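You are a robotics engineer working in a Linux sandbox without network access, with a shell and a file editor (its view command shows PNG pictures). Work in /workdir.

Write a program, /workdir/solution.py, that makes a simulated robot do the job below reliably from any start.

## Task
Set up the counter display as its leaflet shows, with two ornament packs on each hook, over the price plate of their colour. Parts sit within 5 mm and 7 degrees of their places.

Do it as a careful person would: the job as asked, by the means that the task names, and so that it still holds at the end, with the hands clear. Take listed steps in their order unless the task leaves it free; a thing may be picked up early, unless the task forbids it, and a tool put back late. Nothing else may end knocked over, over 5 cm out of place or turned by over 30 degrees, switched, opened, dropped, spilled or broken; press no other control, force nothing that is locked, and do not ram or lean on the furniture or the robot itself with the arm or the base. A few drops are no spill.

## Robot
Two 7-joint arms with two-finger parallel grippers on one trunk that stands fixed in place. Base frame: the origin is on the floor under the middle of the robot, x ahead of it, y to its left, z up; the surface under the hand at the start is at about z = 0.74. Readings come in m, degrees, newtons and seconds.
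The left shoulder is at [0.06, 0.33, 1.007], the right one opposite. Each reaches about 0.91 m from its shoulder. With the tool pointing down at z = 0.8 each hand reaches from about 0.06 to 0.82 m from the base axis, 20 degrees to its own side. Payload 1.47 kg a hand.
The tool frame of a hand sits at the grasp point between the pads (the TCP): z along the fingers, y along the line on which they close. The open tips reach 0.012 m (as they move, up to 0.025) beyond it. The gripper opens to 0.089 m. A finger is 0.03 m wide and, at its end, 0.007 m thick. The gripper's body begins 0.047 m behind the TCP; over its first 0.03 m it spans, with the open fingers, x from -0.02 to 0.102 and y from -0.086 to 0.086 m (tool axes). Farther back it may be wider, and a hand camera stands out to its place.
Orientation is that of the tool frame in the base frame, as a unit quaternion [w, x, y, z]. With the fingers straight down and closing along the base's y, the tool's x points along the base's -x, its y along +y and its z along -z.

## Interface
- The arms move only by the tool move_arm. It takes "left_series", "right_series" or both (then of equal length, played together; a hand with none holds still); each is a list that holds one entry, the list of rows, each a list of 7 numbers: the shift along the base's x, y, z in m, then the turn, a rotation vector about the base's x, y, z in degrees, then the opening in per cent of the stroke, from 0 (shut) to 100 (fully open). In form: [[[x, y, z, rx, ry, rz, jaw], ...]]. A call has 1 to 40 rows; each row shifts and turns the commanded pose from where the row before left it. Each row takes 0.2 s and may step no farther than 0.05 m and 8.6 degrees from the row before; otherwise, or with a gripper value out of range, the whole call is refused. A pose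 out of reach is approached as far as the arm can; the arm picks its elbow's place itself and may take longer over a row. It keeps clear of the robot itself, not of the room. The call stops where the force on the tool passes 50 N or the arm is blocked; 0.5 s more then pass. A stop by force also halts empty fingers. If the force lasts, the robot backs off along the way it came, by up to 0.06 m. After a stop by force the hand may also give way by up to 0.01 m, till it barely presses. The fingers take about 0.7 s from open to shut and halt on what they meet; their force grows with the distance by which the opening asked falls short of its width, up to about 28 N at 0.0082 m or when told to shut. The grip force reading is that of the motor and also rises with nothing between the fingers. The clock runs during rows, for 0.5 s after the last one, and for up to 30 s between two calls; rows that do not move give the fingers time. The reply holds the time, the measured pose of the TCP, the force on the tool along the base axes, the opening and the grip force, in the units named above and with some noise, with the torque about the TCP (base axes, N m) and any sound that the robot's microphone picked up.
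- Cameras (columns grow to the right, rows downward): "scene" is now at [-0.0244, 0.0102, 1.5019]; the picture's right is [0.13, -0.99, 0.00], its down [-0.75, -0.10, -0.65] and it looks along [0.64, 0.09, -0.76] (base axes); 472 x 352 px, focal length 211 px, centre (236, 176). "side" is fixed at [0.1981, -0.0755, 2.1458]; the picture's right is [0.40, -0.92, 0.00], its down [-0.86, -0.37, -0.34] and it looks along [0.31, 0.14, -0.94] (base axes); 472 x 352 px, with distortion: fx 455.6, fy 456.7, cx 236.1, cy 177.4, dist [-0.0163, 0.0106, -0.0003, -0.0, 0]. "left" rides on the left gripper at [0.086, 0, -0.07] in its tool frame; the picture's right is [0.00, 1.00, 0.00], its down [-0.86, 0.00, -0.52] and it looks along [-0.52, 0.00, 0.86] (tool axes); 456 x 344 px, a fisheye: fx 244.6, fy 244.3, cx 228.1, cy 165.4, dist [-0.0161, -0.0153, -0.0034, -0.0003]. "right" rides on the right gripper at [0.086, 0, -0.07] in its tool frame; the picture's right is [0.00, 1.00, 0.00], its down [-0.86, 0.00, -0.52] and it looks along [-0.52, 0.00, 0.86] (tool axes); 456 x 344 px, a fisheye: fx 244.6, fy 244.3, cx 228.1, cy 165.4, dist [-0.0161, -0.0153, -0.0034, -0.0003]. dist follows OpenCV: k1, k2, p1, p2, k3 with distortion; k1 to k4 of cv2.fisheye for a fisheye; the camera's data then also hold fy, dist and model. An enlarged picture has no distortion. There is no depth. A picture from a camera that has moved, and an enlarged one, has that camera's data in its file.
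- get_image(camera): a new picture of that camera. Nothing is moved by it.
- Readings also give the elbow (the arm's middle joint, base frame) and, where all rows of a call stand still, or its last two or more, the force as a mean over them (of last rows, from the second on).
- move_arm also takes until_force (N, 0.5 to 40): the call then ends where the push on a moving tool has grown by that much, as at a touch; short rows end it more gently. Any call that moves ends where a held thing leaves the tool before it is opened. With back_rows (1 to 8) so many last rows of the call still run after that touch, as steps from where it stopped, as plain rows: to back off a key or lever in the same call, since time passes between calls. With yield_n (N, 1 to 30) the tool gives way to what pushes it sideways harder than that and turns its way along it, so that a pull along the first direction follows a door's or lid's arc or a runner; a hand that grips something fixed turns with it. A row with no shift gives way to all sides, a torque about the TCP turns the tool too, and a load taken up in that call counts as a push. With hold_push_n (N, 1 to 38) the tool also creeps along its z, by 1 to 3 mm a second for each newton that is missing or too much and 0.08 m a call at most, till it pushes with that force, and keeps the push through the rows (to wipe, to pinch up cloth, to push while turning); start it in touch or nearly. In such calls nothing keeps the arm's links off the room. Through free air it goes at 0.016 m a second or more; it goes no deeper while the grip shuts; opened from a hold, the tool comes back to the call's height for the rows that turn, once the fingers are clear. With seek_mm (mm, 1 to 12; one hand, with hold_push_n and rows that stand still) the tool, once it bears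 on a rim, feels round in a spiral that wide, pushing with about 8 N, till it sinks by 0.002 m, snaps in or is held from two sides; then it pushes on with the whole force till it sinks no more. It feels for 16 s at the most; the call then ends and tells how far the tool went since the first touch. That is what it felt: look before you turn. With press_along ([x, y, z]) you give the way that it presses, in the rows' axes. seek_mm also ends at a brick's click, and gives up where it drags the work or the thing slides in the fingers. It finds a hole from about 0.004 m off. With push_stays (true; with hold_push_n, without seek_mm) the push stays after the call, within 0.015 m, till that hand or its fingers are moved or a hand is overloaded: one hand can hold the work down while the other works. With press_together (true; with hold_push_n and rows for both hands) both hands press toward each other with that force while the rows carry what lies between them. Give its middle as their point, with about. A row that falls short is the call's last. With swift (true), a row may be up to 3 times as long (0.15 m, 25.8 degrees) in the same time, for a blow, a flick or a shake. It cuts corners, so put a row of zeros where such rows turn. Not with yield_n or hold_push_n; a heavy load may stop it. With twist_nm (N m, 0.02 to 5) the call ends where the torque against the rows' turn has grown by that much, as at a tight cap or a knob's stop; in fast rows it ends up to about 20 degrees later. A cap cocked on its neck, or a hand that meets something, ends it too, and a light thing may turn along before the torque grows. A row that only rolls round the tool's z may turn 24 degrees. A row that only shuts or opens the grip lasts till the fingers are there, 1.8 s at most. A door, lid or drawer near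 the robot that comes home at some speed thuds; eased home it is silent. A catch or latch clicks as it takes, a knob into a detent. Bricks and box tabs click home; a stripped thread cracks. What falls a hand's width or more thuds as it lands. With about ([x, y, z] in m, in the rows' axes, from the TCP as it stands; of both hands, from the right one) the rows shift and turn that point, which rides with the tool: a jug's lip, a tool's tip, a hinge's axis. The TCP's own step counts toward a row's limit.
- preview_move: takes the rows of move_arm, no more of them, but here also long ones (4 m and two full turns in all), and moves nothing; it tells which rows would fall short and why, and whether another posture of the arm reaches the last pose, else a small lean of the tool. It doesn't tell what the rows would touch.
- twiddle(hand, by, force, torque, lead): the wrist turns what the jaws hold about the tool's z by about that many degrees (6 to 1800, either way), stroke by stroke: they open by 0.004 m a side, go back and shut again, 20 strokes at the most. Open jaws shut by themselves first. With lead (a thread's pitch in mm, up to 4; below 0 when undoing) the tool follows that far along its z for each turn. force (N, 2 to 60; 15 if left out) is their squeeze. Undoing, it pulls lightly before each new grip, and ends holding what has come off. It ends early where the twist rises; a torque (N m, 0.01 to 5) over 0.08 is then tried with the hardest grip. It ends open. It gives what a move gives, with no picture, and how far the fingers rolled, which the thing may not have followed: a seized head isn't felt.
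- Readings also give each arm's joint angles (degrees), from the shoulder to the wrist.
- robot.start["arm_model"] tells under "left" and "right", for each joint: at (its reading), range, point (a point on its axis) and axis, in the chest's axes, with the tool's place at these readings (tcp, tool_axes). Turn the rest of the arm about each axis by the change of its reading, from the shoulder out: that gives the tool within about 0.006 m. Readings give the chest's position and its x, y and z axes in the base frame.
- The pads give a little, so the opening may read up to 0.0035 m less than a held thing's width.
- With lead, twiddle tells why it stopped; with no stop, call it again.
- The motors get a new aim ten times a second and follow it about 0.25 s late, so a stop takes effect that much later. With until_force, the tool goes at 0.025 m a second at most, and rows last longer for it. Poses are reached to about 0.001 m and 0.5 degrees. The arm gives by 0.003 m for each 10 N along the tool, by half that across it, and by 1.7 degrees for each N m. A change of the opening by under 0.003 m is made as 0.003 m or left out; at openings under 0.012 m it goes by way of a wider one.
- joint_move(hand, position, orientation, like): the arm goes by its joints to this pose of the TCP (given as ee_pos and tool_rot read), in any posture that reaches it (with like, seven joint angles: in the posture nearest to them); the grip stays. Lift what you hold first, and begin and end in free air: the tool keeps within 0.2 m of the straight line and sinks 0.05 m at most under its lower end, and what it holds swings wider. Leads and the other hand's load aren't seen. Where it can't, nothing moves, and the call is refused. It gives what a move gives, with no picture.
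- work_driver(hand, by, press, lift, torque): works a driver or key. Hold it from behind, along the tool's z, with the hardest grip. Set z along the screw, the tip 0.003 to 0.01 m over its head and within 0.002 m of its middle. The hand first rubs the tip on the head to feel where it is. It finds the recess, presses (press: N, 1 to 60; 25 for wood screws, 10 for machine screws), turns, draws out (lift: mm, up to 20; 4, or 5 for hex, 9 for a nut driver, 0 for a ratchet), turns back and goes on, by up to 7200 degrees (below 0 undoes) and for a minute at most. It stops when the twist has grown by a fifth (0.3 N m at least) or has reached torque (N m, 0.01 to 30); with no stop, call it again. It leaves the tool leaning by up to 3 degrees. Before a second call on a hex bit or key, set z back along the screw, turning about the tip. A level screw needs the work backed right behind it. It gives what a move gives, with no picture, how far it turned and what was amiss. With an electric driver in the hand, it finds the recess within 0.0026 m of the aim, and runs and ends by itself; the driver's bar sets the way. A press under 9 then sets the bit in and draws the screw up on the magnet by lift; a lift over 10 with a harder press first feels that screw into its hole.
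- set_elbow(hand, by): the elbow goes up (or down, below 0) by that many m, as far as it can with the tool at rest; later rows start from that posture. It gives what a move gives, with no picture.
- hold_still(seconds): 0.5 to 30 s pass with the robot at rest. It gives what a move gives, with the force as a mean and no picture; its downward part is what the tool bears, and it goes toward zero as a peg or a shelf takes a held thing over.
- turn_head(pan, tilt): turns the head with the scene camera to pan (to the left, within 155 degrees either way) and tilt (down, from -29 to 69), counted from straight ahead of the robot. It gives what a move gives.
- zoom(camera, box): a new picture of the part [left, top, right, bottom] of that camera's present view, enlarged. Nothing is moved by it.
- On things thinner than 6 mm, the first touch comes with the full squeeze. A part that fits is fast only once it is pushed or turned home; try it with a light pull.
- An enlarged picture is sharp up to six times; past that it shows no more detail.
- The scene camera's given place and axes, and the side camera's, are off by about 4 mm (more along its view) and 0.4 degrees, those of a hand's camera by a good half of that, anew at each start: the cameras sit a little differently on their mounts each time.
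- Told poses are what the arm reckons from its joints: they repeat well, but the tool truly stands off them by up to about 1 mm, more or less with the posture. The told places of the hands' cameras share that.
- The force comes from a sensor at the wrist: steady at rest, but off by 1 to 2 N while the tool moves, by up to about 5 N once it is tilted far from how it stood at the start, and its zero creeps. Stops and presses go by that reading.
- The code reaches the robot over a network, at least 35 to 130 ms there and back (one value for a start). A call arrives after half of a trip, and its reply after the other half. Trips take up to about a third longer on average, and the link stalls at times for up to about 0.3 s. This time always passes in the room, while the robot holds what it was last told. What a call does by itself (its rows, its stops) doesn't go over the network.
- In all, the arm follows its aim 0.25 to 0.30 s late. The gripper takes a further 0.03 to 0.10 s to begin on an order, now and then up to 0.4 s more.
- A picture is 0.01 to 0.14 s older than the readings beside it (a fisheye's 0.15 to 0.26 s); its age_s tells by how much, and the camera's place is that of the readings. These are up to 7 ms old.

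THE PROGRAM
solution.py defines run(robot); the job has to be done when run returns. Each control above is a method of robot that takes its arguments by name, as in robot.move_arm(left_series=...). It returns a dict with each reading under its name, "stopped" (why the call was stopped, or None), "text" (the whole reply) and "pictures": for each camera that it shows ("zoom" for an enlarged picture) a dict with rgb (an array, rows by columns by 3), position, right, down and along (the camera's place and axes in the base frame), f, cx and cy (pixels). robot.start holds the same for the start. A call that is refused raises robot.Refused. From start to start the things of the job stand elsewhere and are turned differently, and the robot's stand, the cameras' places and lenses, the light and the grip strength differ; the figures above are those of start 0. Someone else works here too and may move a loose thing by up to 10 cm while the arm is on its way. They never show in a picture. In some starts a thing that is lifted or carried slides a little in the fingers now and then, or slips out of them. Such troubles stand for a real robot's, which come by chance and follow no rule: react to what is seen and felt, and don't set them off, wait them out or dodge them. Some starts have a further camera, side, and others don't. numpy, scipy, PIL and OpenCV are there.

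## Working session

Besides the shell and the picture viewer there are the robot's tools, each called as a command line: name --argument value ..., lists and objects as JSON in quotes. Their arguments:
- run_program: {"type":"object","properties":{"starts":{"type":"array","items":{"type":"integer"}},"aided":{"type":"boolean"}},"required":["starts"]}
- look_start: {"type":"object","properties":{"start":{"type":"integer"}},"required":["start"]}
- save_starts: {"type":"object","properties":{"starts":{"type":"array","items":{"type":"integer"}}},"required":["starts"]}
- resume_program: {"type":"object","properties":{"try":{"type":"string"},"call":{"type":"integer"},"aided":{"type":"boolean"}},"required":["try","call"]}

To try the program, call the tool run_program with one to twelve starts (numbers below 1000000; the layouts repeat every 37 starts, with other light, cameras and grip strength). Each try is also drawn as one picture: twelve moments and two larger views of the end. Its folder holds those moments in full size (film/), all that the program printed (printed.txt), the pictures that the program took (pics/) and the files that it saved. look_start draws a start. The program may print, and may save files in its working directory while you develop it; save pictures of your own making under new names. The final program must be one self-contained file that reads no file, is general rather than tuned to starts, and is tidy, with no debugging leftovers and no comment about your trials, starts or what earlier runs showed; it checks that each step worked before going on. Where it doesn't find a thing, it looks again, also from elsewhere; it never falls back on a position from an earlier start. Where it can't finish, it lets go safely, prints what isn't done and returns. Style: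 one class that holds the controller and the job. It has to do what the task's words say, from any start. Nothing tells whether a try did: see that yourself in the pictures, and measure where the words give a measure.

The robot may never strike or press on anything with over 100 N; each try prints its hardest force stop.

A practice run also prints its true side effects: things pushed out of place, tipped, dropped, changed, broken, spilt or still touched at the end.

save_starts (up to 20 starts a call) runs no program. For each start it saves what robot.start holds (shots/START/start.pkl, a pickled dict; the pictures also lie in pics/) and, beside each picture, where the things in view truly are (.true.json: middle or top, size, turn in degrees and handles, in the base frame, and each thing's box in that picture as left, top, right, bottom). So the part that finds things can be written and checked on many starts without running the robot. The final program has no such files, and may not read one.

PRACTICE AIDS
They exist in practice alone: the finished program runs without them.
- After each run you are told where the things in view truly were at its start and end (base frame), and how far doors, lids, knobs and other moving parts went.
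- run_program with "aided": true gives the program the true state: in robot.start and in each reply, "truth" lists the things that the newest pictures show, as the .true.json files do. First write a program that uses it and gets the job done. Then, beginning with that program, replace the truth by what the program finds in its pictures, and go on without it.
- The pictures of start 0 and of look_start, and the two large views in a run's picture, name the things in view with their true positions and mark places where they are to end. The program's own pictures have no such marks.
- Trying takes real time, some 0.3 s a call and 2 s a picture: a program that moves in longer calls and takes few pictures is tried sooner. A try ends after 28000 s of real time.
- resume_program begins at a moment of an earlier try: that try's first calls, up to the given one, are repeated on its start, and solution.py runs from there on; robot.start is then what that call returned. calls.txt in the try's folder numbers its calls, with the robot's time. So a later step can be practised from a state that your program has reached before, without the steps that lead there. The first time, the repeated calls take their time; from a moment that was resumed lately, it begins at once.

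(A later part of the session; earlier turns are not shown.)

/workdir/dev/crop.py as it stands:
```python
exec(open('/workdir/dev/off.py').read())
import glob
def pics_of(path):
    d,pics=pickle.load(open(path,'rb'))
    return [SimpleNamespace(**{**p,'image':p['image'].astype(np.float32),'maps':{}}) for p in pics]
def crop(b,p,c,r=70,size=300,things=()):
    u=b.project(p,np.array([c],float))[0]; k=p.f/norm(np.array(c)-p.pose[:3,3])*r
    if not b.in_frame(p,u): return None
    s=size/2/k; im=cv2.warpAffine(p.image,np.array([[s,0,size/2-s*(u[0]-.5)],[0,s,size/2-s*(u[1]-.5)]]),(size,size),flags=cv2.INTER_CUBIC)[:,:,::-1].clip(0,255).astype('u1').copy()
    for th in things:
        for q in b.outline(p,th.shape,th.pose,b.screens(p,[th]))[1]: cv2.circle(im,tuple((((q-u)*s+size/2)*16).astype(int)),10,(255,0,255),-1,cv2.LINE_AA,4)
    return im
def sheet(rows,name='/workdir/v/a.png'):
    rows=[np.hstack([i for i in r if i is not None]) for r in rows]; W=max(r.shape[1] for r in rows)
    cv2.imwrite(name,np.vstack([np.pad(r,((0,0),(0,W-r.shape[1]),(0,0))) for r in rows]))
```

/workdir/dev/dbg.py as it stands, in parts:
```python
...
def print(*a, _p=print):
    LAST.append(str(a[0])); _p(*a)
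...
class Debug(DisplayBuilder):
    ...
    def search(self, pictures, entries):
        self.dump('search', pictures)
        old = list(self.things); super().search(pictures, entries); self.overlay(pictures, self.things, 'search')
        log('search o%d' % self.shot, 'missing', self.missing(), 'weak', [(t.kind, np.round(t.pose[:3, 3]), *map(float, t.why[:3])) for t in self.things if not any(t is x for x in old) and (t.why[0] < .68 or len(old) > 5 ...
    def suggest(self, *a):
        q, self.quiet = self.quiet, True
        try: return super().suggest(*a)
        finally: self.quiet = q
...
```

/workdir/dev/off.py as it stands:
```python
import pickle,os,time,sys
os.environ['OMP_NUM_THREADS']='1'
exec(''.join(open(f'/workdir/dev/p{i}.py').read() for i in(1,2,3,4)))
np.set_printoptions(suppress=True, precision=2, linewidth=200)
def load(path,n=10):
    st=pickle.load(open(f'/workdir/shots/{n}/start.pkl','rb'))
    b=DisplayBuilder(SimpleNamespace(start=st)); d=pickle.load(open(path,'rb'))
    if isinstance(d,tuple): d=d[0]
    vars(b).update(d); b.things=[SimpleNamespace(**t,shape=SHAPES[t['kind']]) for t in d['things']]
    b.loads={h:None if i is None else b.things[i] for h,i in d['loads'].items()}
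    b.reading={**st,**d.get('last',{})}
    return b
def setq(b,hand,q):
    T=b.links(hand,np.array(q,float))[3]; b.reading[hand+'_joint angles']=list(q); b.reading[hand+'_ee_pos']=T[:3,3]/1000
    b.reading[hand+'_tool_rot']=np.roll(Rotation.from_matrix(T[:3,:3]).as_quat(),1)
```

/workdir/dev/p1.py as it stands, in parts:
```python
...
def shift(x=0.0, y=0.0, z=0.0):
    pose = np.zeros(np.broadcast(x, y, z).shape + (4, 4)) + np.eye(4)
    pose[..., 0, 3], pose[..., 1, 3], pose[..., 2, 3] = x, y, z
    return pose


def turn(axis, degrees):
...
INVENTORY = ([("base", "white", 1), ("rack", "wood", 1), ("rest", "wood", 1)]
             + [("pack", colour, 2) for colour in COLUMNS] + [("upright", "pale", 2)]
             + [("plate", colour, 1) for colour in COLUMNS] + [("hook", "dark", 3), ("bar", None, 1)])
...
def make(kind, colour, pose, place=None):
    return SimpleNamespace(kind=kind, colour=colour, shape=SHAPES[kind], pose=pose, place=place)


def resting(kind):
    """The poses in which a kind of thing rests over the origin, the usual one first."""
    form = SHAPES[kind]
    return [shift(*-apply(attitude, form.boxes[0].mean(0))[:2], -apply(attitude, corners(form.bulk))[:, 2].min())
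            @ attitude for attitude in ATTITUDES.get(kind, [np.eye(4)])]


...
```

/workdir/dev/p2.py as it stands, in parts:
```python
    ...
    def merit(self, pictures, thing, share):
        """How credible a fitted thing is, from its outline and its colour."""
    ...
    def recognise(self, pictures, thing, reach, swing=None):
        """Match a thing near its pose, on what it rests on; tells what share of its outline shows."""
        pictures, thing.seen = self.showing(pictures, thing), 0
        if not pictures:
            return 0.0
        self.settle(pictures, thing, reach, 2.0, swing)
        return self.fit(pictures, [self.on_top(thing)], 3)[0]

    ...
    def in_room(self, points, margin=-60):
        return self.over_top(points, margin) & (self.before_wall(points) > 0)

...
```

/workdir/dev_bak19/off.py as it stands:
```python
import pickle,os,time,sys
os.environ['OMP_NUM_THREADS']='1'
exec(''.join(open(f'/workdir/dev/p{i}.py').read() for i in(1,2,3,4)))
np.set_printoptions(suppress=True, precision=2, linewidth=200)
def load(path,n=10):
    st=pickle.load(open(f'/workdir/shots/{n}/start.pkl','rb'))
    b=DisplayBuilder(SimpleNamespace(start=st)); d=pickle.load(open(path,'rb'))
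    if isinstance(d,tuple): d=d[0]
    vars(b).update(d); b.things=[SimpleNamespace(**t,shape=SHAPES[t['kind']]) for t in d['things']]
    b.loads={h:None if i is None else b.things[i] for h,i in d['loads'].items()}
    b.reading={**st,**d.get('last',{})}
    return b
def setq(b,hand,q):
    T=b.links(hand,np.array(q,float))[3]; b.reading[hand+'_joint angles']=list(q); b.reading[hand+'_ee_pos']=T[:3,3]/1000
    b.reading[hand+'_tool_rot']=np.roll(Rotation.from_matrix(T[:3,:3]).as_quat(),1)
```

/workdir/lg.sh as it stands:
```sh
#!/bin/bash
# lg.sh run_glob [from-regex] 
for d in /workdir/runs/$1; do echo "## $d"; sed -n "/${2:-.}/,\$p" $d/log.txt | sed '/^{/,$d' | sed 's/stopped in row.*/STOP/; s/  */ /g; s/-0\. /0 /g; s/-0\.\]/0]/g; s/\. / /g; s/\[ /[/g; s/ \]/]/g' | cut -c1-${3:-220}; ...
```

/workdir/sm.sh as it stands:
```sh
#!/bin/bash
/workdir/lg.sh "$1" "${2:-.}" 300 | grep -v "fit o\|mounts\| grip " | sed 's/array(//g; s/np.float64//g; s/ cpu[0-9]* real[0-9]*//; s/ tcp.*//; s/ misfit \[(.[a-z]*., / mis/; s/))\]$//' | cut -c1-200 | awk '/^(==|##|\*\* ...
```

run_program --starts '[41,43,44,58,39,45,2,7]'

```text
start 41: the program ran to its end; ended at 1156 s after 741 calls; force stops 0; side effects: none; picture: runs/024_start41/film.png
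truly, at the start (base frame, m): display base middle [0.59, -0.073, 0.763], turned -90.0 degrees; slotted upright middle [0.689, 0.195, 0.82], turned -89.0 degrees; slotted upright middle [0.691, 0.125, 0.82], turned 91.0 degrees; notched crossbar middle [0.414, -0.042, 0.755], turned -84.0 degrees; bar hook middle [0.69, 0.026, 0.755], turned 172.0 degrees; snowflake ornament pack middle [0.567, -0.289, 0.778], turned 158.0 degrees; snowflake ornament pack middle [0.528, -0.461, 0.778], turned -103.0 degrees; price plate middle [0.605, 0.158, 0.76], turned -89.0 degrees; bar hook middle [0.425, 0.202, 0.755], turned 151.0 degrees; penguin ornament pack middle [0.67, -0.451, 0.778], turned -72.0 degrees; penguin ornament pack middle [0.513, -0.397, 0.778], turned 106.0 degrees; price plate middle [0.645, 0.159, 0.76], turned -89.0 degrees; bar hook middle [0.527, 0.262, 0.755], turned 88.0 degrees; star ornament pack middle [0.725, -0.361, 0.778], turned 153.0 degrees; star ornament pack middle [0.476, -0.242, 0.778], turned -22.0 degrees; price plate middle [0.565, 0.158, 0.76], turned -89.0 degrees
truly, at the end (base frame, m): display base middle [0.56, -0.082, 0.763], turned -87.0 degrees; slotted upright middle [0.593, 0.048, 0.827], turned -87.0 degrees; slotted upright middle [0.606, -0.207, 0.827], turned 93.0 degrees; notched crossbar middle [0.599, -0.08, 0.893], turned 93.0 degrees; bar hook middle [0.56, -0.006, 0.896], turned -87.0 degrees; snowflake ornament pack middle [0.566, -0.006, 0.853], turned -89.0 degrees; snowflake ornament pack middle [0.545, -0.007, 0.852], turned 93.0 degrees; price plate middle [0.502, -0.009, 0.767], turned -87.0 degrees; bar hook middle [0.564, -0.081, 0.896], turned -87.0 degrees; penguin ornament pack middle [0.569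, -0.081, 0.853], turned -87.0 degrees; penguin ornament pack middle [0.549, -0.082, 0.852], turned 93.0 degrees; price plate middle [0.505, -0.085, 0.767], turned -87.0 degrees; bar hook middle [0.568, -0.156, 0.896], turned -87.0 degrees; star ornament pack middle [0.573, -0.156, 0.853], turned 93.0 degrees; star ornament pack middle [0.552, -0.157, 0.852], turned 92.0 degrees; price plate middle [0.509, -0.16, 0.767], turned 93.0 degrees
Setback: the upright and its place do not show as they should.
The display is set up.
END #741 pics 242 t1156 cpu245 real2059

start 43: the program ran to its end; ended at 1141 s after 694 calls; force stops 0; side effects: none; picture: runs/024_start43/film.png
truly, at the start (base frame, m): display base middle [0.66, 0.022, 0.763], turned -86.0 degrees; slotted upright middle [0.706, 0.294, 0.82], turned -92.0 degrees; slotted upright middle [0.704, 0.224, 0.82], turned 88.0 degrees; notched crossbar middle [0.487, -0.093, 0.755], turned -108.0 degrees; bar hook middle [0.457, 0.192, 0.755], turned 80.0 degrees; snowflake ornament pack middle [0.633, -0.231, 0.778], turned 81.0 degrees; snowflake ornament pack middle [0.571, -0.278, 0.778], turned 12.0 degrees; price plate middle [0.62, 0.261, 0.76], turned -92.0 degrees; bar hook middle [0.492, 0.296, 0.755], turned 29.0 degrees; penguin ornament pack middle [0.459, -0.267, 0.778], turned 165.0 degrees; penguin ornament pack middle [0.506, -0.329, 0.778], turned 52.0 degrees; price plate middle [0.66, 0.26, 0.76], turned -92.0 degrees; bar hook middle [0.675, 0.353, 0.755], turned -80.0 degrees; star ornament pack middle [0.692, -0.213, 0.778], turned 69.0 degrees; star ornament pack middle [0.709, -0.289, 0.778], turned -24.0 degrees; price plate middle [0.58, 0.262, 0.76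], turned -92.0 degrees
truly, at the end (base frame, m): display base middle [0.66, 0.022, 0.763], turned -86.0 degrees; slotted upright middle [0.691, 0.152, 0.827], turned -86.0 degrees; slotted upright middle [0.707, -0.103, 0.827], turned 94.0 degrees; notched crossbar middle [0.698, 0.024, 0.893], turned 94.0 degrees; bar hook middle [0.663, 0.022, 0.896], turned -86.0 degrees; snowflake ornament pack middle [0.666, 0.097, 0.853], turned -85.0 degrees; snowflake ornament pack middle [0.645, 0.096, 0.851], turned -86.0 degrees; price plate middle [0.6, 0.094, 0.767], turned -86.0 degrees; bar hook middle [0.668, -0.053, 0.896], turned -86.0 degrees; penguin ornament pack middle [0.649, 0.021, 0.851], turned -87.0 degrees; penguin ornament pack middle [0.669, 0.023, 0.853], turned -85.0 degrees; price plate middle [0.605, 0.019, 0.767], turned -87.0 degrees; bar hook middle [0.659, 0.097, 0.896], turned -86.0 degrees; star ornament pack middle [0.674, -0.053, 0.853], turned 94.0 degrees; star ornament pack middle [0.652, -0.054, 0.851], turned 94.0 degrees; price plate middle [0.61, -0.057, 0.767], turned -86.0 degrees
Setback: the plate slipped out of the left hand.
The display is set up.
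END #694 pics 237 t1141 cpu262 real2028

start 44: the program ran to its end; ended at 1326 s after 859 calls; force stops 0; side effects: none; picture: runs/024_start44/film.png
truly, at the start (base frame, m): display base middle [0.511, -0.086, 0.763], turned -89.0 degrees; slotted upright middle [0.589, 0.216, 0.82], turned -84.0 degrees; slotted upright middle [0.596, 0.147, 0.82], turned 96.0 degrees; notched crossbar middle [0.383, -0.094, 0.755], turned -85.0 degrees; bar hook middle [0.409, 0.183, 0.755], turned 161.0 degrees; snowflake ornament pack middle [0.448, -0.365, 0.778], turned -41.0 degrees; snowflake ornament pack middle [0.655, -0.155, 0.778], turned -114.0 degrees; price plate middle [0.508, 0.173, 0.76], turned -84.0 degrees; bar hook middle [0.37, 0.276, 0.755], turned 104.0 degrees; penguin ornament pack middle [0.357, -0.278, 0.778], turned 152.0 degrees; penguin ornament pack middle [0.517, -0.329, 0.778], turned -93.0 degrees; price plate middle [0.547, 0.177, 0.76], turned -84.0 degrees; bar hook middle [0.686, 0.235, 0.755], turned 13.0 degrees; star ornament pack middle [0.606, -0.267, 0.778], turned -3.0 degrees; star ornament pack middle [0.369, -0.367, 0.778], turned 51.0 degrees; price plate middle [0.468, 0.169, 0.76], turned -84.0 degrees
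truly, at the end (base frame, m): display base middle [0.511, -0.086, 0.763], turned -89.0 degrees; slotted upright middle [0.552, -0.213, 0.827], turned 91.0 degrees; slotted upright middle [0.548, 0.042, 0.827], turned -89.0 degrees; notched crossbar middle [0.549, -0.085, 0.893], turned 91.0 degrees; bar hook middle [0.514, -0.011, 0.896], turned -89.0 degrees; snowflake ornament pack middle [0.498, -0.011, 0.851], turned -89.0 degrees; snowflake ornament pack middle [0.519, -0.011, 0.853], turned 92.0 degrees; price plate middle [0.455, -0.011, 0.767], turned 91.0 degrees; bar hook middle [0.516, -0.16, 0.896], turned -89.0 degrees; penguin ornament pack middle [0.52, -0.086, 0.853], turned -90.0 degrees; penguin ornament pack middle [0.501, -0.086, 0.852], turned -89.0 degrees; price plate middle [0.456, -0.087, 0.767], turned 91.0 degrees; bar hook middle [0.515, -0.086, 0.896], turned -89.0 degrees; star ornament pack middle [0.522, -0.16, 0.853], turned -89.0 degrees; star ornament pack middle [0.5, -0.16, 0.852], turned -89.0 degrees; price plate middle [0.457, -0.162, 0.767], turned -89.0 degrees
Setback: the plate slipped out of the right hand.
Setback: the pack does not show in the hand.
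The display is set up.
END #859 pics 286 t1326 cpu275 real2273

start 58: the program ran to its end; ended at 840 s after 398 calls; force stops 0; side effects: none; picture: runs/024_start58/film.png
truly, at the start (base frame, m): display base middle [0.635, 0.026, 0.763], turned 93.0 degrees; slotted upright middle [0.731, 0.29, 0.82], turned -90.0 degrees; slotted upright middle [0.732, 0.22, 0.82], turned 90.0 degrees; notched crossbar middle [0.666, -0.206, 0.751], turned -179.0 degrees; bar hook middle [0.623, 0.391, 0.755], turned -165.0 degrees; snowflake ornament pack middle [0.444, -0.163, 0.778], turned 0.0 degrees; snowflake ornament pack middle [0.809, -0.269, 0.778], turned 4.0 degrees; price plate middle [0.647, 0.255, 0.76], turned -90.0 degrees; bar hook middle [0.524, 0.297, 0.755], turned 131.0 degrees; penguin ornament pack middle [0.434, -0.293, 0.778], turned 42.0 degrees; penguin ornament pack middle [0.522, -0.248, 0.778], turned 162.0 degrees; price plate middle [0.687, 0.255, 0.76], turned -90.0 degrees; bar hook middle [0.675, 0.376, 0.755], turned -178.0 degrees; star ornament pack middle [0.654, -0.268, 0.778], turned 100.0 degrees; star ornament pack middle [0.7, -0.161, 0.778], turned 174.0 degrees; price plate middle [0.607, 0.255, 0.76], turned -90.0 degrees
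truly, at the end (base frame, m): display base middle [0.638, 0.024, 0.763], turned 94.0 degrees; slotted upright middle [0.588, 0.149, 0.827], turned -86.0 degrees; slotted upright middle [0.607, -0.106, 0.827], turned 95.0 degrees; notched crossbar middle [0.666, -0.206, 0.751], turned -179.0 degrees; bar hook middle [0.623, 0.391, 0.755], turned -165.0 degrees; snowflake ornament pack middle [0.444, -0.163, 0.778], turned 0.0 degrees; snowflake ornament pack middle [0.809, -0.269, 0.778], turned 4.0 degrees; price plate middle [0.647, 0.255, 0.76], turned -90.0 degrees; bar hook middle [0.524, 0.297, 0.755], turned 131.0 degrees; penguin ornament pack middle [0.434, -0.293, 0.778], turned 42.0 degrees; penguin ornament pack middle [0.522, -0.248, 0.778], turned 162.0 degrees; price plate middle [0.687, 0.255, 0.76], turned -90.0 degrees; bar hook middle [0.675, 0.376, 0.755], turned -178.0 degrees; star ornament pack middle [0.654, -0.268, 0.778], turned 100.0 degrees; star ornament pack middle [0.7, -0.161, 0.778], turned 174.0 degrees; price plate middle [0.607, 0.255, 0.76], turned -90.0 degrees
Setback: the bar could not be brought to its place from where it was.
Setback: the bar could not be brought to its place from where it was.
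Setback: the bar could not be brought to its place from where it was.
Setback: the bar could not be brought to its place from where it was.
Setback: the bar could not be brought to its place from where it was.
Setback: the bar could not be brought to its place from where it was.
Setback: the bar could not be brought to its place from where it was.
END #398 pics 189 t840 cpu547 real1618

start 39: the program ran to its end; ended at 1178 s after 770 calls; force stops 0; side effects: none; picture: runs/024_start39/film.png
truly, at the start (base frame, m): display base middle [0.51, -0.063, 0.763], turned -92.0 degrees; slotted upright middle [0.648, 0.198, 0.82], turned -93.0 degrees; slotted upright middle [0.645, 0.128, 0.82], turned 87.0 degrees; notched crossbar middle [0.389, -0.146, 0.755], turned -92.0 degrees; bar hook middle [0.636, -0.04, 0.755], turned -160.0 degrees; snowflake ornament pack middle [0.488, -0.314, 0.778], turned 155.0 degrees; snowflake ornament pack middle [0.644, -0.299, 0.778], turned -152.0 degrees; price plate middle [0.562, 0.168, 0.76], turned -93.0 degrees; bar hook middle [0.399, 0.077, 0.755], turned -6.0 degrees; penguin ornament pack middle [0.363, -0.369, 0.778], turned -141.0 degrees; penguin ornament pack middle [0.476, -0.417, 0.778], turned -25.0 degrees; price plate middle [0.602, 0.166, 0.76], turned -93.0 degrees; bar hook middle [0.466, 0.298, 0.755], turned -130.0 degrees; star ornament pack middle [0.569, -0.294, 0.778], turned -105.0 degrees; star ornament pack middle [0.338, -0.29, 0.778], turned 61.0 degrees; price plate middle [0.522, 0.17, 0.76], turned -93.0 degrees
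truly, at the end (base frame, m): display base middle [0.51, -0.063, 0.763], turned -92.0 degrees; slotted upright middle [0.555, 0.064, 0.827], turned -92.0 degrees; slotted upright middle [0.544, -0.192, 0.827], turned 88.0 degrees; notched crossbar middle [0.548, -0.064, 0.893], turned 88.0 degrees; bar hook middle [0.517, 0.012, 0.896], turned -92.0 degrees; snowflake ornament pack middle [0.504, 0.013, 0.852], turned -90.0 degrees; snowflake ornament pack middle [0.522, 0.012, 0.853], turned 88.0 degrees; price plate middle [0.459, 0.015, 0.767], turned -93.0 degrees; bar hook middle [0.514, -0.062, 0.896], turned -92.0 degrees; penguin ornament pack middle [0.499, -0.062, 0.852], turned -91.0 degrees; penguin ornament pack middle [0.521, -0.063, 0.853], turned -91.0 degrees; price plate middle [0.455, -0.06, 0.767], turned -92.0 degrees; bar hook middle [0.511, -0.138, 0.896], turned -92.0 degrees; star ornament pack middle [0.517, -0.138, 0.853], turned -92.0 degrees; star ornament pack middle [0.497, -0.137, 0.852], turned 89.0 degrees; price plate middle [0.452, -0.135, 0.767], turned 87.0 degrees
The display is set up.
END #770 pics 229 t1178 cpu227 real2031

start 45: the program ran to its end; ended at 1460 s after 842 calls; force stops 0; side effects: none; picture: runs/024_start45/film.png
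truly, at the start (base frame, m): display base middle [0.669, 0.062, 0.763], turned -100.0 degrees; slotted upright middle [0.745, 0.34, 0.82], turned -89.0 degrees; slotted upright middle [0.746, 0.27, 0.82], turned 91.0 degrees; notched crossbar middle [0.513, 0.104, 0.755], turned -105.0 degrees; bar hook middle [0.545, 0.283, 0.755], turned -71.0 degrees; snowflake ornament pack middle [0.638, -0.166, 0.778], turned -72.0 degrees; snowflake ornament pack middle [0.797, -0.057, 0.778], turned -16.0 degrees; price plate middle [0.66, 0.304, 0.76], turned -89.0 degrees; bar hook middle [0.842, 0.455, 0.755], turned 136.0 degrees; penguin ornament pack middle [0.594, -0.207, 0.778], turned -87.0 degrees; penguin ornament pack middle [0.701, -0.272, 0.778], turned -31.0 degrees; price plate middle [0.7, 0.304, 0.76], turned -89.0 degrees; bar hook middle [0.513, 0.47, 0.755], turned -81.0 degrees; star ornament pack middle [0.751, -0.215, 0.778], turned 80.0 degrees; star ornament pack middle [0.555, -0.141, 0.778], turned 127.0 degrees; price plate middle [0.62, 0.303, 0.76], turned -89.0 degrees
truly, at the end (base frame, m): display base middle [0.669, 0.062, 0.763], turned -100.0 degrees; slotted upright middle [0.73, 0.181, 0.827], turned -100.0 degrees; slotted upright middle [0.685, -0.07, 0.827], turned 80.0 degrees; notched crossbar middle [0.707, 0.055, 0.893], turned 80.0 degrees; bar hook middle [0.686, 0.135, 0.896], turned -100.0 degrees; snowflake ornament pack middle [0.692, 0.134, 0.853], turned -100.0 degrees; snowflake ornament pack middle [0.672, 0.137, 0.852], turned -100.0 degrees; price plate middle [0.627, 0.145, 0.767], turned 80.0 degrees; bar hook middle [0.66, -0.012, 0.896], turned -100.0 degrees; penguin ornament pack middle [0.68, 0.06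, 0.853], turned 80.0 degrees; penguin ornament pack middle [0.659, 0.064, 0.852], turned -100.0 degrees; price plate middle [0.615, 0.072, 0.767], turned -100.0 degrees; bar hook middle [0.673, 0.062, 0.896], turned -100.0 degrees; star ornament pack middle [0.645, -0.009, 0.852], turned -99.0 degrees; star ornament pack middle [0.667, -0.013, 0.853], turned 79.0 degrees; price plate middle [0.601, -0.002, 0.767], turned -100.0 degrees
Setback: the hook slipped out of the left hand.
Setback: there is no free way for the right arm.
The display is set up.
END #842 pics 296 t1460 cpu422 real2474

start 2: the program ran to its end; ended at 1504 s after 935 calls; force stops 0; side effects: none; picture: runs/024_start2/film.png
truly, at the start (base frame, m): display base middle [0.51, -0.063, 0.763], turned -92.0 degrees; slotted upright middle [0.648, 0.198, 0.82], turned -93.0 degrees; slotted upright middle [0.645, 0.128, 0.82], turned 87.0 degrees; notched crossbar middle [0.389, -0.146, 0.755], turned -92.0 degrees; bar hook middle [0.636, -0.04, 0.755], turned -160.0 degrees; snowflake ornament pack middle [0.488, -0.314, 0.778], turned 155.0 degrees; snowflake ornament pack middle [0.644, -0.299, 0.778], turned -152.0 degrees; price plate middle [0.562, 0.168, 0.76], turned -93.0 degrees; bar hook middle [0.399, 0.077, 0.755], turned -6.0 degrees; penguin ornament pack middle [0.363, -0.369, 0.778], turned -141.0 degrees; penguin ornament pack middle [0.476, -0.417, 0.778], turned -25.0 degrees; price plate middle [0.602, 0.166, 0.76], turned -93.0 degrees; bar hook middle [0.466, 0.298, 0.755], turned -130.0 degrees; star ornament pack middle [0.569, -0.294, 0.778], turned -105.0 degrees; star ornament pack middle [0.338, -0.29, 0.778], turned 61.0 degrees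; price plate middle [0.522, 0.17, 0.76], turned -93.0 degrees
truly, at the end (base frame, m): display base middle [0.51, -0.063, 0.763], turned -92.0 degrees; slotted upright middle [0.554, 0.064, 0.827], turned -92.0 degrees; slotted upright middle [0.544, -0.192, 0.827], turned 88.0 degrees; notched crossbar middle [0.548, -0.064, 0.893], turned 88.0 degrees; bar hook middle [0.516, 0.013, 0.896], turned -92.0 degrees; snowflake ornament pack middle [0.523, 0.013, 0.853], turned -93.0 degrees; snowflake ornament pack middle [0.504, 0.014, 0.852], turned 88.0 degrees; price plate middle [0.458, 0.015, 0.767], turned -92.0 degrees; bar hook middle [0.513, -0.062, 0.896], turned -92.0 degrees; penguin ornament pack middle [0.499, -0.061, 0.851], turned -92.0 degrees; penguin ornament pack middle [0.519, -0.062, 0.853], turned 88.0 degrees; price plate middle [0.455, -0.06, 0.767], turned -92.0 degrees; bar hook middle [0.51, -0.137, 0.896], turned -92.0 degrees; star ornament pack middle [0.518, -0.138, 0.853], turned -92.0 degrees; star ornament pack middle [0.495, -0.136, 0.851], turned -93.0 degrees; price plate middle [0.452, -0.136, 0.767], turned -92.0 degrees
Setback: the plate slipped out of the left hand.
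Setback: the pack slipped out of the right hand.
Setback: the pack and its place do not show as they should.
Setback: the pack slipped out of the right hand.
The display is set up.
END #935 pics 308 t1504 cpu415 real2673

start 7: the program ran to its end; ended at 575 s after 339 calls; force stops 0; side effects: none; picture: runs/024_start7/film.png
truly, at the start (base frame, m): display base middle [0.511, -0.086, 0.763], turned -89.0 degrees; slotted upright middle [0.589, 0.216, 0.82], turned -84.0 degrees; slotted upright middle [0.596, 0.147, 0.82], turned 96.0 degrees; notched crossbar middle [0.383, -0.094, 0.755], turned -85.0 degrees; bar hook middle [0.409, 0.183, 0.755], turned 161.0 degrees; snowflake ornament pack middle [0.448, -0.365, 0.778], turned -41.0 degrees; snowflake ornament pack middle [0.655, -0.155, 0.778], turned -114.0 degrees; price plate middle [0.508, 0.173, 0.76], turned -84.0 degrees; bar hook middle [0.37, 0.276, 0.755], turned 104.0 degrees; penguin ornament pack middle [0.357, -0.278, 0.778], turned 152.0 degrees; penguin ornament pack middle [0.517, -0.329, 0.778], turned -93.0 degrees; price plate middle [0.547, 0.177, 0.76], turned -84.0 degrees; bar hook middle [0.686, 0.235, 0.755], turned 13.0 degrees; star ornament pack middle [0.606, -0.267, 0.778], turned -3.0 degrees; star ornament pack middle [0.369, -0.367, 0.778], turned 51.0 degrees; price plate middle [0.468, 0.169, 0.76], turned -84.0 degrees
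truly, at the end (base frame, m): display base middle [0.511, -0.086, 0.763], turned -89.0 degrees; slotted upright middle [0.649, 0.023, 0.815], turned 0.0 degrees; slotted upright middle [0.549, 0.111, 0.791], turned 91.0 degrees; notched crossbar middle [0.383, -0.094, 0.755], turned -85.0 degrees; bar hook middle [0.409, 0.183, 0.755], turned 161.0 degrees; snowflake ornament pack middle [0.448, -0.365, 0.778], turned -41.0 degrees; snowflake ornament pack middle [0.655, -0.155, 0.778], turned -114.0 degrees; price plate middle [0.508, 0.173, 0.76], turned -84.0 degrees; bar hook middle [0.37, 0.276, 0.755], turned 104.0 degrees; penguin ornament pack middle [0.357, -0.278, 0.778], turned 152.0 degrees; penguin ornament pack middle [0.517, -0.329, 0.778], turned -93.0 degrees; price plate middle [0.547, 0.177, 0.76], turned -84.0 degrees; bar hook middle [0.686, 0.235, 0.755], turned 13.0 degrees; star ornament pack middle [0.606, -0.267, 0.778], turned -3.0 degrees; star ornament pack middle [0.369, -0.367, 0.778], turned 51.0 degrees; price plate middle [0.468, 0.169, 0.76], turned -84.0 degrees
Setback: the upright slipped out of the left hand.
Setback: the left arm stopped: stopped in row 5 (left hand): the force on the tool changed by as much as was asked; the commanded pose now lies on the row's line, as far along as the tool got.
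Setback: the left arm stopped: stopped in row 2 (left hand): the force on the tool changed by as much as was asked; the commanded pose now lies on the row's line, as far along as the tool got.
Setback: the left arm stopped: stopped in row 5 (left hand): the force on the tool changed by as much as was asked; the commanded pose now lies on the row's line, as far along as the tool got.
Setback: the left arm stopped: out of reach.
Setback: the left arm stopped: stopped in row 2 (left hand): the force on the tool changed by as much as was asked; the commanded pose now lies on the row's line, as far along as the tool got.
Setback: the left arm stopped: stopped in row 2 (left hand): the force on the tool changed by as much as was asked; the commanded pose now lies on the row's line, as far along as the tool got.
Setback: the left arm stopped: stopped in row 2 (left hand): the force on the tool changed by as much as was asked; the commanded pose now lies on the row's line, as far along as the tool got.
Setback: the left arm stopped: stopped in row 5 (left hand): the force on the tool changed by as much as was asked; the commanded pose now lies on the row's line, as far along as the tool got.
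Not done: the upright for place -1.
Not done: the upright for place 1.
Not done: the bar for place 0.
Not done: the hook for place blue.
Not done: the hook for place red.
Not done: the hook for place green.
Not done: the plate for place blue.
Not done: the plate for place red.
Not done: the plate for place green.
Not done: the pack for place ('blue', 0).
Not done: the pack for place ('red', 0).
Not done: the pack for place ('green', 0).
Not done: the pack for place ('blue', 1).
Not done: the pack for place ('red', 1).
Not done: the pack for place ('green', 1).
The display is not finished.
END #339 pics 152 t575 cpu247 real1245
```

```bash
cd /workdir; ./sm.sh "024_start58" | cut -c1-420 | head -12; ./sm.sh "024_start7" | cut -c1-700 | head -14
```

```text
## /workdir/runs/024_start58 |search o4 missing [] weak [('bar', [797., 123., 740.]), 0.57, 1.0, 1.33)]
== #78 t82 upright -1 | pick left upright [732 219 745.] w 20 tilt 15 cost 1.8 | #103 stop1.5 1.9  | mis0.8, 0.1)] True
== #108 t158 upright 1 | pick left upright [732 289 745.] w 20 tilt 15 cost 2.0 | #136 stop1.5 34.4  | mis0.9, 0.2)] True
== #144 t220 bar 0 | DRAG right bar [797 122 751.] [-30 0 0.] [0.75 0.43 -0.5] | #155 stop 14.9 out of reach
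** #156 SETBACK Setback: the bar could not be brought to its place from where it was [[299.0, 618.0, 1082.0], [704.0, 83.0, 802.0]] | misfit [] True |search o15 missing [('bar', None)] weak [] | PIN o17 bar [683 23 763.] -> [696 18 748.] up [-0.02 0.52 -0.85] merit 0.78 cpu 20 | PIN o18 bar [911 274 751.] -> [928 249 735.] up [0 0.49 -0.87] merit 0.50 cpu 12 | PIN o19 bar [811 -179 743.] -> [804 -160 741.] up [0.05 -
== #238 t446 bar 0
** #238 SETBACK Setback: the bar could not be brought to its place from where it was [[299.0, 619.0, 1083.0], [747.0, -4.0, 886.0]] | misfit [] True |search o22 missing [('bar', None)] weak [] | PIN o24 bar [819 -18 743.] -> [810 -33 740.] up [0 0.99 -0.11] merit 0.64 cpu 15 | ORIENT bar [0 180 0.]
== #262 t507 bar 0
** #262 SETBACK Setback: the bar could not be brought to its place from where it was [[299.0, 619.0, 1083.0], [609.0, 39.0, 932.0]] | misfit [] True |search o26 missing [('bar', None)] weak [] | PIN o28 bar [819 -18 743.] -> [810 -20 746.] up [0.06 0.98 0.16] merit 0.59 cpu 15 | ORIENT bar [0 180 0]
== #286 t568 bar 0
** #286 SETBACK Setback: the bar could not be brought to its place from where it was [[299.0, 619.0, 1083.0], [745.0, -23.0, 941.0]] | misfit [] True |search o30 missing [('bar', None)] weak [] | PIN o32 bar [819 -18 743.] -> [809 -19 743.] up [0 0.87 -0.49] merit 0.66 cpu 14 | ORIENT bar [0 180 0.]

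## /workdir/runs/024_start7 |search o4 missing [] weak []
== #78 t82 upright -1 | pick left upright [595 147 745.] w 20 tilt 0 cost 1.7 | DROP [549 43 961.]
** #92 SETBACK Setback: the upright slipped out of the left hand [[549.0, 43.0, 961.0], [299.0, -619.0, 1082.0]] | misfit [] True |search o8 missing [('upright', 'pale')] weak [] | PIN o10 upright [569 126 763.] -> [550 111 792.] up [0.01 1 0.08] merit 0.77 cpu 22 | ORIENT upright [127 127 0.]
== #123 t178 upright -1 | pick left upright [589 217 745.] w 20 tilt 0 cost 1.7 | #134 stop10 7.2 
** #134 SETBACK Setback: the left arm stopped: STOP | misfit [] True |search o13 missing [] weak []
== #150 t240 upright -1 | #162 stop3 13.1 
** #162 SETBACK Setback: the left arm stopped: STOP | misfit [] True |search o16 missing [] weak []
== #181 t298 upright -1 | #186 stop10 7.1 
** #186 SETBACK Setback: the left arm stopped: STOP | misfit [] True |search o18 missing [] weak []
== #202 t323 upright -1 | #206 stop10 7.0 out of reach
** #206 SETBACK Setback: the left arm stopped: out of reach [[552.0, 43.0, 944.0], [299.0, -619.0, 1082.0]] | misfit [] True |search o20 missing [] weak []
== #222 t368 upright -1 | #233 stop3 13.0 
** #233 SETBACK Setback: the left arm stopped: STOP | misfit [] True |search o23 missing [] weak []
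```

View /workdir/runs/024_start7/film.png

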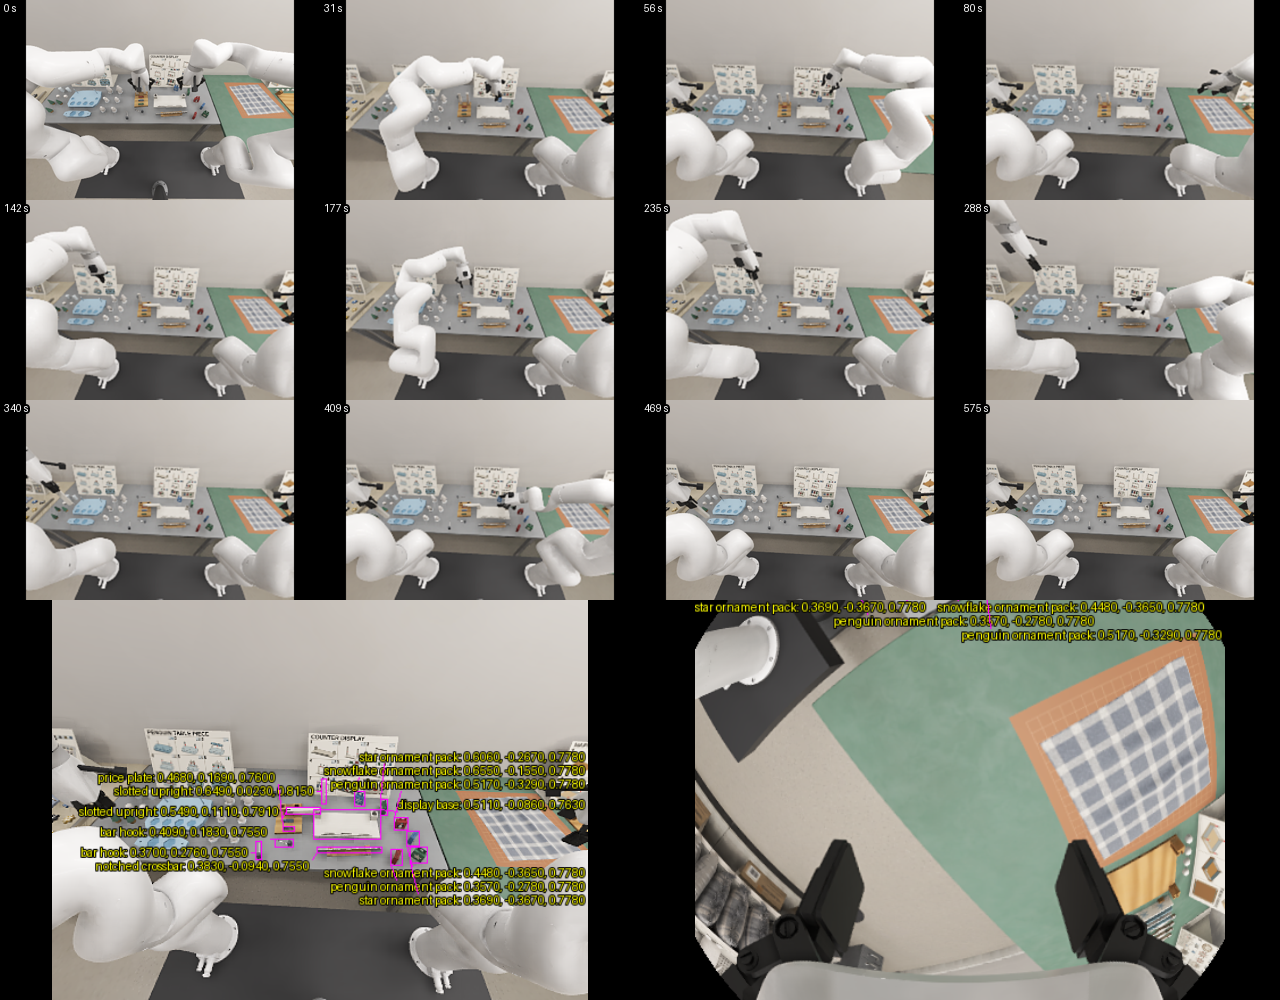

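```bash
cd /workdir; cat > dev/t_bar.py <<'E'
exec(open('/workdir/dev/crop.py').read())
f=sorted(glob.glob('/workdir/runs/024_start58/search*.pkl'))[0]; b=load(f); pics=pics_of(f)
sheet([[crop(b,p,(666,-206,751),190,400) for p in pics],[crop(b,p,(797,123,751),190,400) for p in pics]])
b.search(pics,INVENTORY[:-1]); print([(t.kind,np.round(t.pose[:3,3]).tolist()) for t in b.things if t.kind in('rest','rack')])
for s in pics:
    print(s.camera,[(round(float(m),2),np.round(t.pose[:3,3]).tolist(),tuple(map(float,t.why))) for m,t in b.suggest(s,pics,'bar',None,resting('bar')[0],lambda x:b.in_room(x,0),5)])
t=make('bar',None,shift(666,-206,740)@turn('z',-179)); print(b.merit(pics,t,b.recognise(pics,t,8)),t.why,t.pose[:3,3])
E
python3 dev/t_bar.py; grep -h "^search\|weak" runs/019_start58/log.txt | head -3; head -c 1500 runs/019_start58/log.txt | tail -c 600
```

```text
[('rack', [733.0, 254.0, 740.0]), ('rest', [486.0, 9.0, 740.0])]
scene [(0.41, [925.0, 278.0, 740.0], (0.41, 1.0, 0.68)), (0.4, [686.0, 46.0, 752.0], (0.4, 1.0, 2.11)), (0.29, [965.0, -178.0, 740.0], (0.29, 1.0, 1.29)), (0.26, [934.0, -178.0, 740.0], (0.26, 1.0, 1.74)), (0.21, [911.0, -173.0, 740.0], (0.21, 1.0, 1.64))]
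left [(0.39, [694.0, 43.0, 740.0], (0.39, 1.0, 1.69)), (0.33, [693.0, 315.0, 740.0], (0.33, 0.75, 1.36)), (0.3, [712.0, 316.0, 740.0], (0.3, 0.74, 1.35)), (0.3, [691.0, 61.0, 752.0], (0.3, 0.99, 1.88)), (0.27, [726.0, 310.0, 740.0], (0.27, 0.37, 1.26))]
left [(0.56, [797.0, 123.0, 740.0], (0.56, 1.0, 1.33)), (0.48, [801.0, 45.0, 740.0], (0.48, 1.0, 1.58)), (0.43, [800.0, 64.0, 740.0], (0.43, 1.0, 1.59)), (0.31, [696.0, 79.0, 740.0], (0.31, 0.93, 1.56)), (0.26, [603.0, 310.0, 740.0], (0.26, 0.54, 1.49))]
right [(0.82, [667.0, -207.0, 740.0], (0.82, 1.0, 2.18)), (0.64, [646.0, -207.0, 740.0], (0.64, 1.0, 2.12)), (0.59, [638.0, -207.0, 740.0], (0.59, 1.0, 2.12)), (0.52, [706.0, -206.0, 740.0], (0.52, 1.0, 2.24)), (0.37, [575.0, 9.0, 740.0], (0.37, 1.0, 1.61))]
right [(0.82, [667.0, -207.0, 740.0], (0.82, 1.0, 2.18)), (0.59, [592.0, -208.0, 740.0], (0.59, 1.0, 2.01)), (0.58, [620.0, -208.0, 740.0], (0.58, 1.0, 2.09)), (0.58, [590.0, -208.0, 740.0], (0.58, 1.0, 2.01)), (0.52, [584.0, -208.0, 740.0], (0.52, 1.0, 1.98))]
0.7955574273884984 (np.float64(0.8), np.float64(1.0), np.float64(2.18)) [ 667.09 -206.71  740.  ]
search o4 False missing [] weak []
search o8 False missing [('upright', 'pale', 1)] weak []
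search o9 True missing [] weak [('upright', array([652.,   9., 752.]), 0.92, 0.98, 0.78)]
0.2  0.2 -0.   0.  -0.   2.7] wob [0.2]
   #87 grip l 0 20.0 22.8
** #91 SETBACK Setback: the upright slipped out of the left hand.
  fit o7 base 0.87/0.68 [-0.   0.1  0.  -0.  -0.   0. ] wob [0.1]
  misfit [] True
search o8 False missing [('upright', 'pale', 1)] weak []
search o9 True missing [] weak [('upright', array([652.,   9., 752.]), 0.92, 0.98, 0.78)]
== #105 t140 cpu74 real367 upright -1
 pick left upright [652.   9. 752.] w 20 tilt 15 cost 1.8 tcp [  0.   3. 138.]
  fit o10 upright 0.92/0.56 [ 0.1 -0.5 -0.  -0.   0.   4.1] wob [0.7]
   #114 grip l 0 20.0 22.7
  fit o11 upright 0.86/0
```

View /workdir/v/a.png

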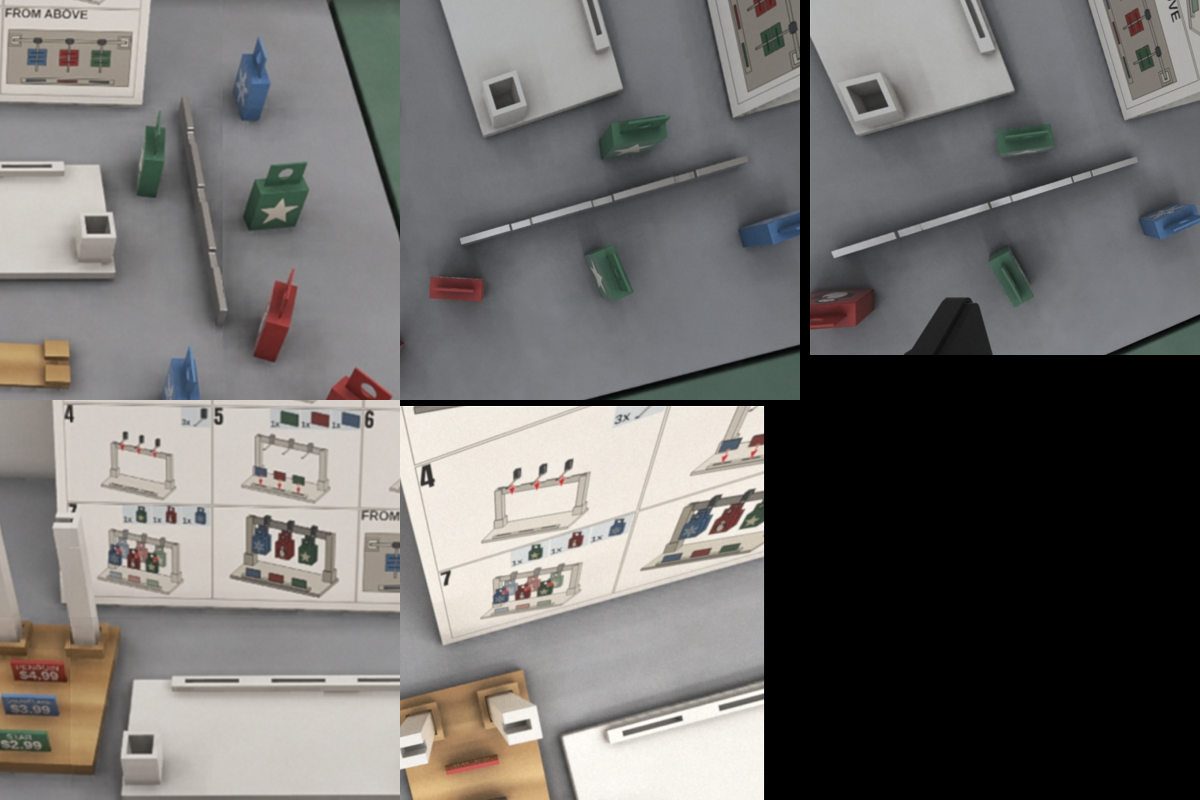

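```bash
cd /workdir; grep -H "PIN\|ORIENT\|DROP\|DRAG\|SETBACK\|aside\|ROCKED\|SLIDE\|REFUSED\|from [lr]\|swing off" runs/024_start{41,43,44,39,45,2}/log.txt | sed 's/runs.024_start//; s/.log.txt//; s/  */ /g' | cut -c1-190; grep -h PIN runs/024_start58/log.txt | sed 's/  */ /g'
```

```text
41: aside hook [475. 125.] up [0. 0. 1.]
41:** #134 SETBACK Setback: the upright and its place do not show as they should. [[628.0, 54.0, 931.0], [575.0, -40.0, 892.0]]
41: SLIDE 3.7
41: SLIDE 9.5
43:** #300 SETBACK Setback: the plate slipped out of the left hand. [[564.0, 129.0, 894.0], [301.0, -618.0, 1083.0]]
43: PIN o35 plate [485. 124. 742.] -> [483. 125. 741.] up [-0. 1. -0.] merit 0.97 cpu 11
43: ORIENT plate [ -0. 180. -0.]
43: SLIDE 6.0
44: SLIDE 4.4
44: aside plate [375. 100.] up [0. 0. 1.]
44:** #412 SETBACK Setback: the plate slipped out of the right hand. [[300.0, 619.0, 1082.0], [392.0, 100.0, 811.0]]
44: PIN o45 plate [369. 99. 755.] -> [368. 101. 754.] up [-0. -0. 1.] merit 0.91 cpu 15
44: SLIDE 5.2
44: SLIDE 4.0
44: SLIDE 8.4
44: SLIDE 8.6
44:** #767 SETBACK Setback: the pack does not show in the hand. [[493.0, 15.0, 994.0], [458.0, -161.0, 881.0]]
44: aside pack [375. 100.] up [0. 0. 1.]
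45: aside hook [525. 285.] up [0. 0. 1.]
45:** #283 SETBACK Setback: the hook slipped out of the left hand. [[585.0, 42.0, 1025.0], [299.0, -619.0, 1082.0]]
45: PIN o33 hook [827. 89. 748.] -> [855. 84. 757.] up [0.73 0.65 0.22] merit 0.22 cpu 14
45: PIN o34 hook [ 606. -178. 746.] -> [ 591. -202. 746.] up [-0.12 -0.99 0.1 ] merit 0.09 cpu 15
45: PIN o35 hook [827. 89. 748.] -> [849. 76. 767.] up [-0.56 0.82 -0.14] merit 0.21 cpu 16
45: PIN o36 hook [ 546. -111. 746.] -> [ 552. -134. 747.] up [ 0.04 -0.99 0.16] merit 0.42 cpu 15
45: PIN o37 hook [754. 188. 767.] -> [741. 170. 748.] up [-0.76 0.39 0.52] merit 0.15 cpu 21
45: PIN o38 hook [435. 245. 748.] -> [411. 264. 784.] up [-0.21 0.03 -0.98] merit 0.40 cpu 15
45: PIN o39 hook [569. -47. 748.] -> [568. -51. 752.] up [-0.9 0.11 0.41] merit 0.80 cpu 18
45: SLIDE 3.9
45:** #776 SETBACK Setback: there is no free way for the right arm. [[300.0, 619.0, 1083.0], [626.0, 70.0, 944.0]]
2: SLIDE 18.1
2: SLIDE 3.7
2: DROP [433. 89. 914.]
2:** #311 SETBACK Setback: the plate slipped out of the left hand. [[434.0, 89.0, 914.0], [301.0, -618.0, 1083.0]]
2: PIN o35 plate [446. 68. 763.] -> [452. 74. 753.] up [-0. 1. -0.] merit 0.93 cpu 21
2: ORIENT plate [ -0. 180. 0.]
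2: aside plate [375. 40.] up [0. 1. 0.]
2: DROP [ 559. -95. 1090.]
2:** #522 SETBACK Setback: the pack slipped out of the right hand. [[300.0, 618.0, 1082.0], [559.0, -95.0, 1090.0]]
2: PIN o55 pack [ 603. -137. 749.] -> [ 603. -133. 753.] up [-0.1 -0.97 -0.22] merit 0.93 cpu 16
2: aside pack [375. 175.] up [ 0. -1. 0.]
2:** #814 SETBACK Setback: the pack and its place do not show as they should. [[487.0, 39.0, 994.0], [451.0, -135.0, 883.0]]
2: aside pack [375. 125.] up [0. 0. 1.]
2:** #864 SETBACK Setback: the pack slipped out of the right hand. [[301.0, 617.0, 1084.0], [412.0, -100.0, 893.0]]
2: PIN o99 pack [349. 32. 749.] -> [348. 32. 748.] up [ 0.01 -1. 0. ] merit 0.89 cpu 13
 PIN o17 bar [683. 23. 763.] -> [696. 18. 748.] up [-0.02 0.52 -0.85] merit 0.78 cpu 20
 PIN o18 bar [911. 274. 751.] -> [928. 249. 735.] up [ 0. 0.49 -0.87] merit 0.50 cpu 12
 PIN o19 bar [ 811. -179. 743.] -> [ 804. -160. 741.] up [ 0.05 -0.23 -0.97] merit 0.44 cpu 15
 PIN o20 bar [801. -19. 751.] -> [813. -32. 735.] up [-0.06 1. -0.03] merit 0.62 cpu 16
 PIN o24 bar [819. -18. 743.] -> [810. -33. 740.] up [ 0. 0.99 -0.11] merit 0.64 cpu 15
 PIN o28 bar [819. -18. 743.] -> [810. -20. 746.] up [0.06 0.98 0.16] merit 0.59 cpu 15
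 PIN o32 bar [819. -18. 743.] -> [809. -19. 743.] up [ 0. 0.87 -0.49] merit 0.66 cpu 14
 PIN o36 bar [819. -18. 743.] -> [800. -23. 758.] up [-0.05 0.11 0.99] merit 0.57 cpu 15
 PIN o40 bar [ 767. -134. 743.] -> [ 790. -113. 767.] up [-0.6 0.19 0.78] merit 0.41 cpu 20
 PIN o41 bar [675. 183. 743.] -> [683. 181. 743.] up [0.05 1. 0.05] merit 0.59 cpu 22
```

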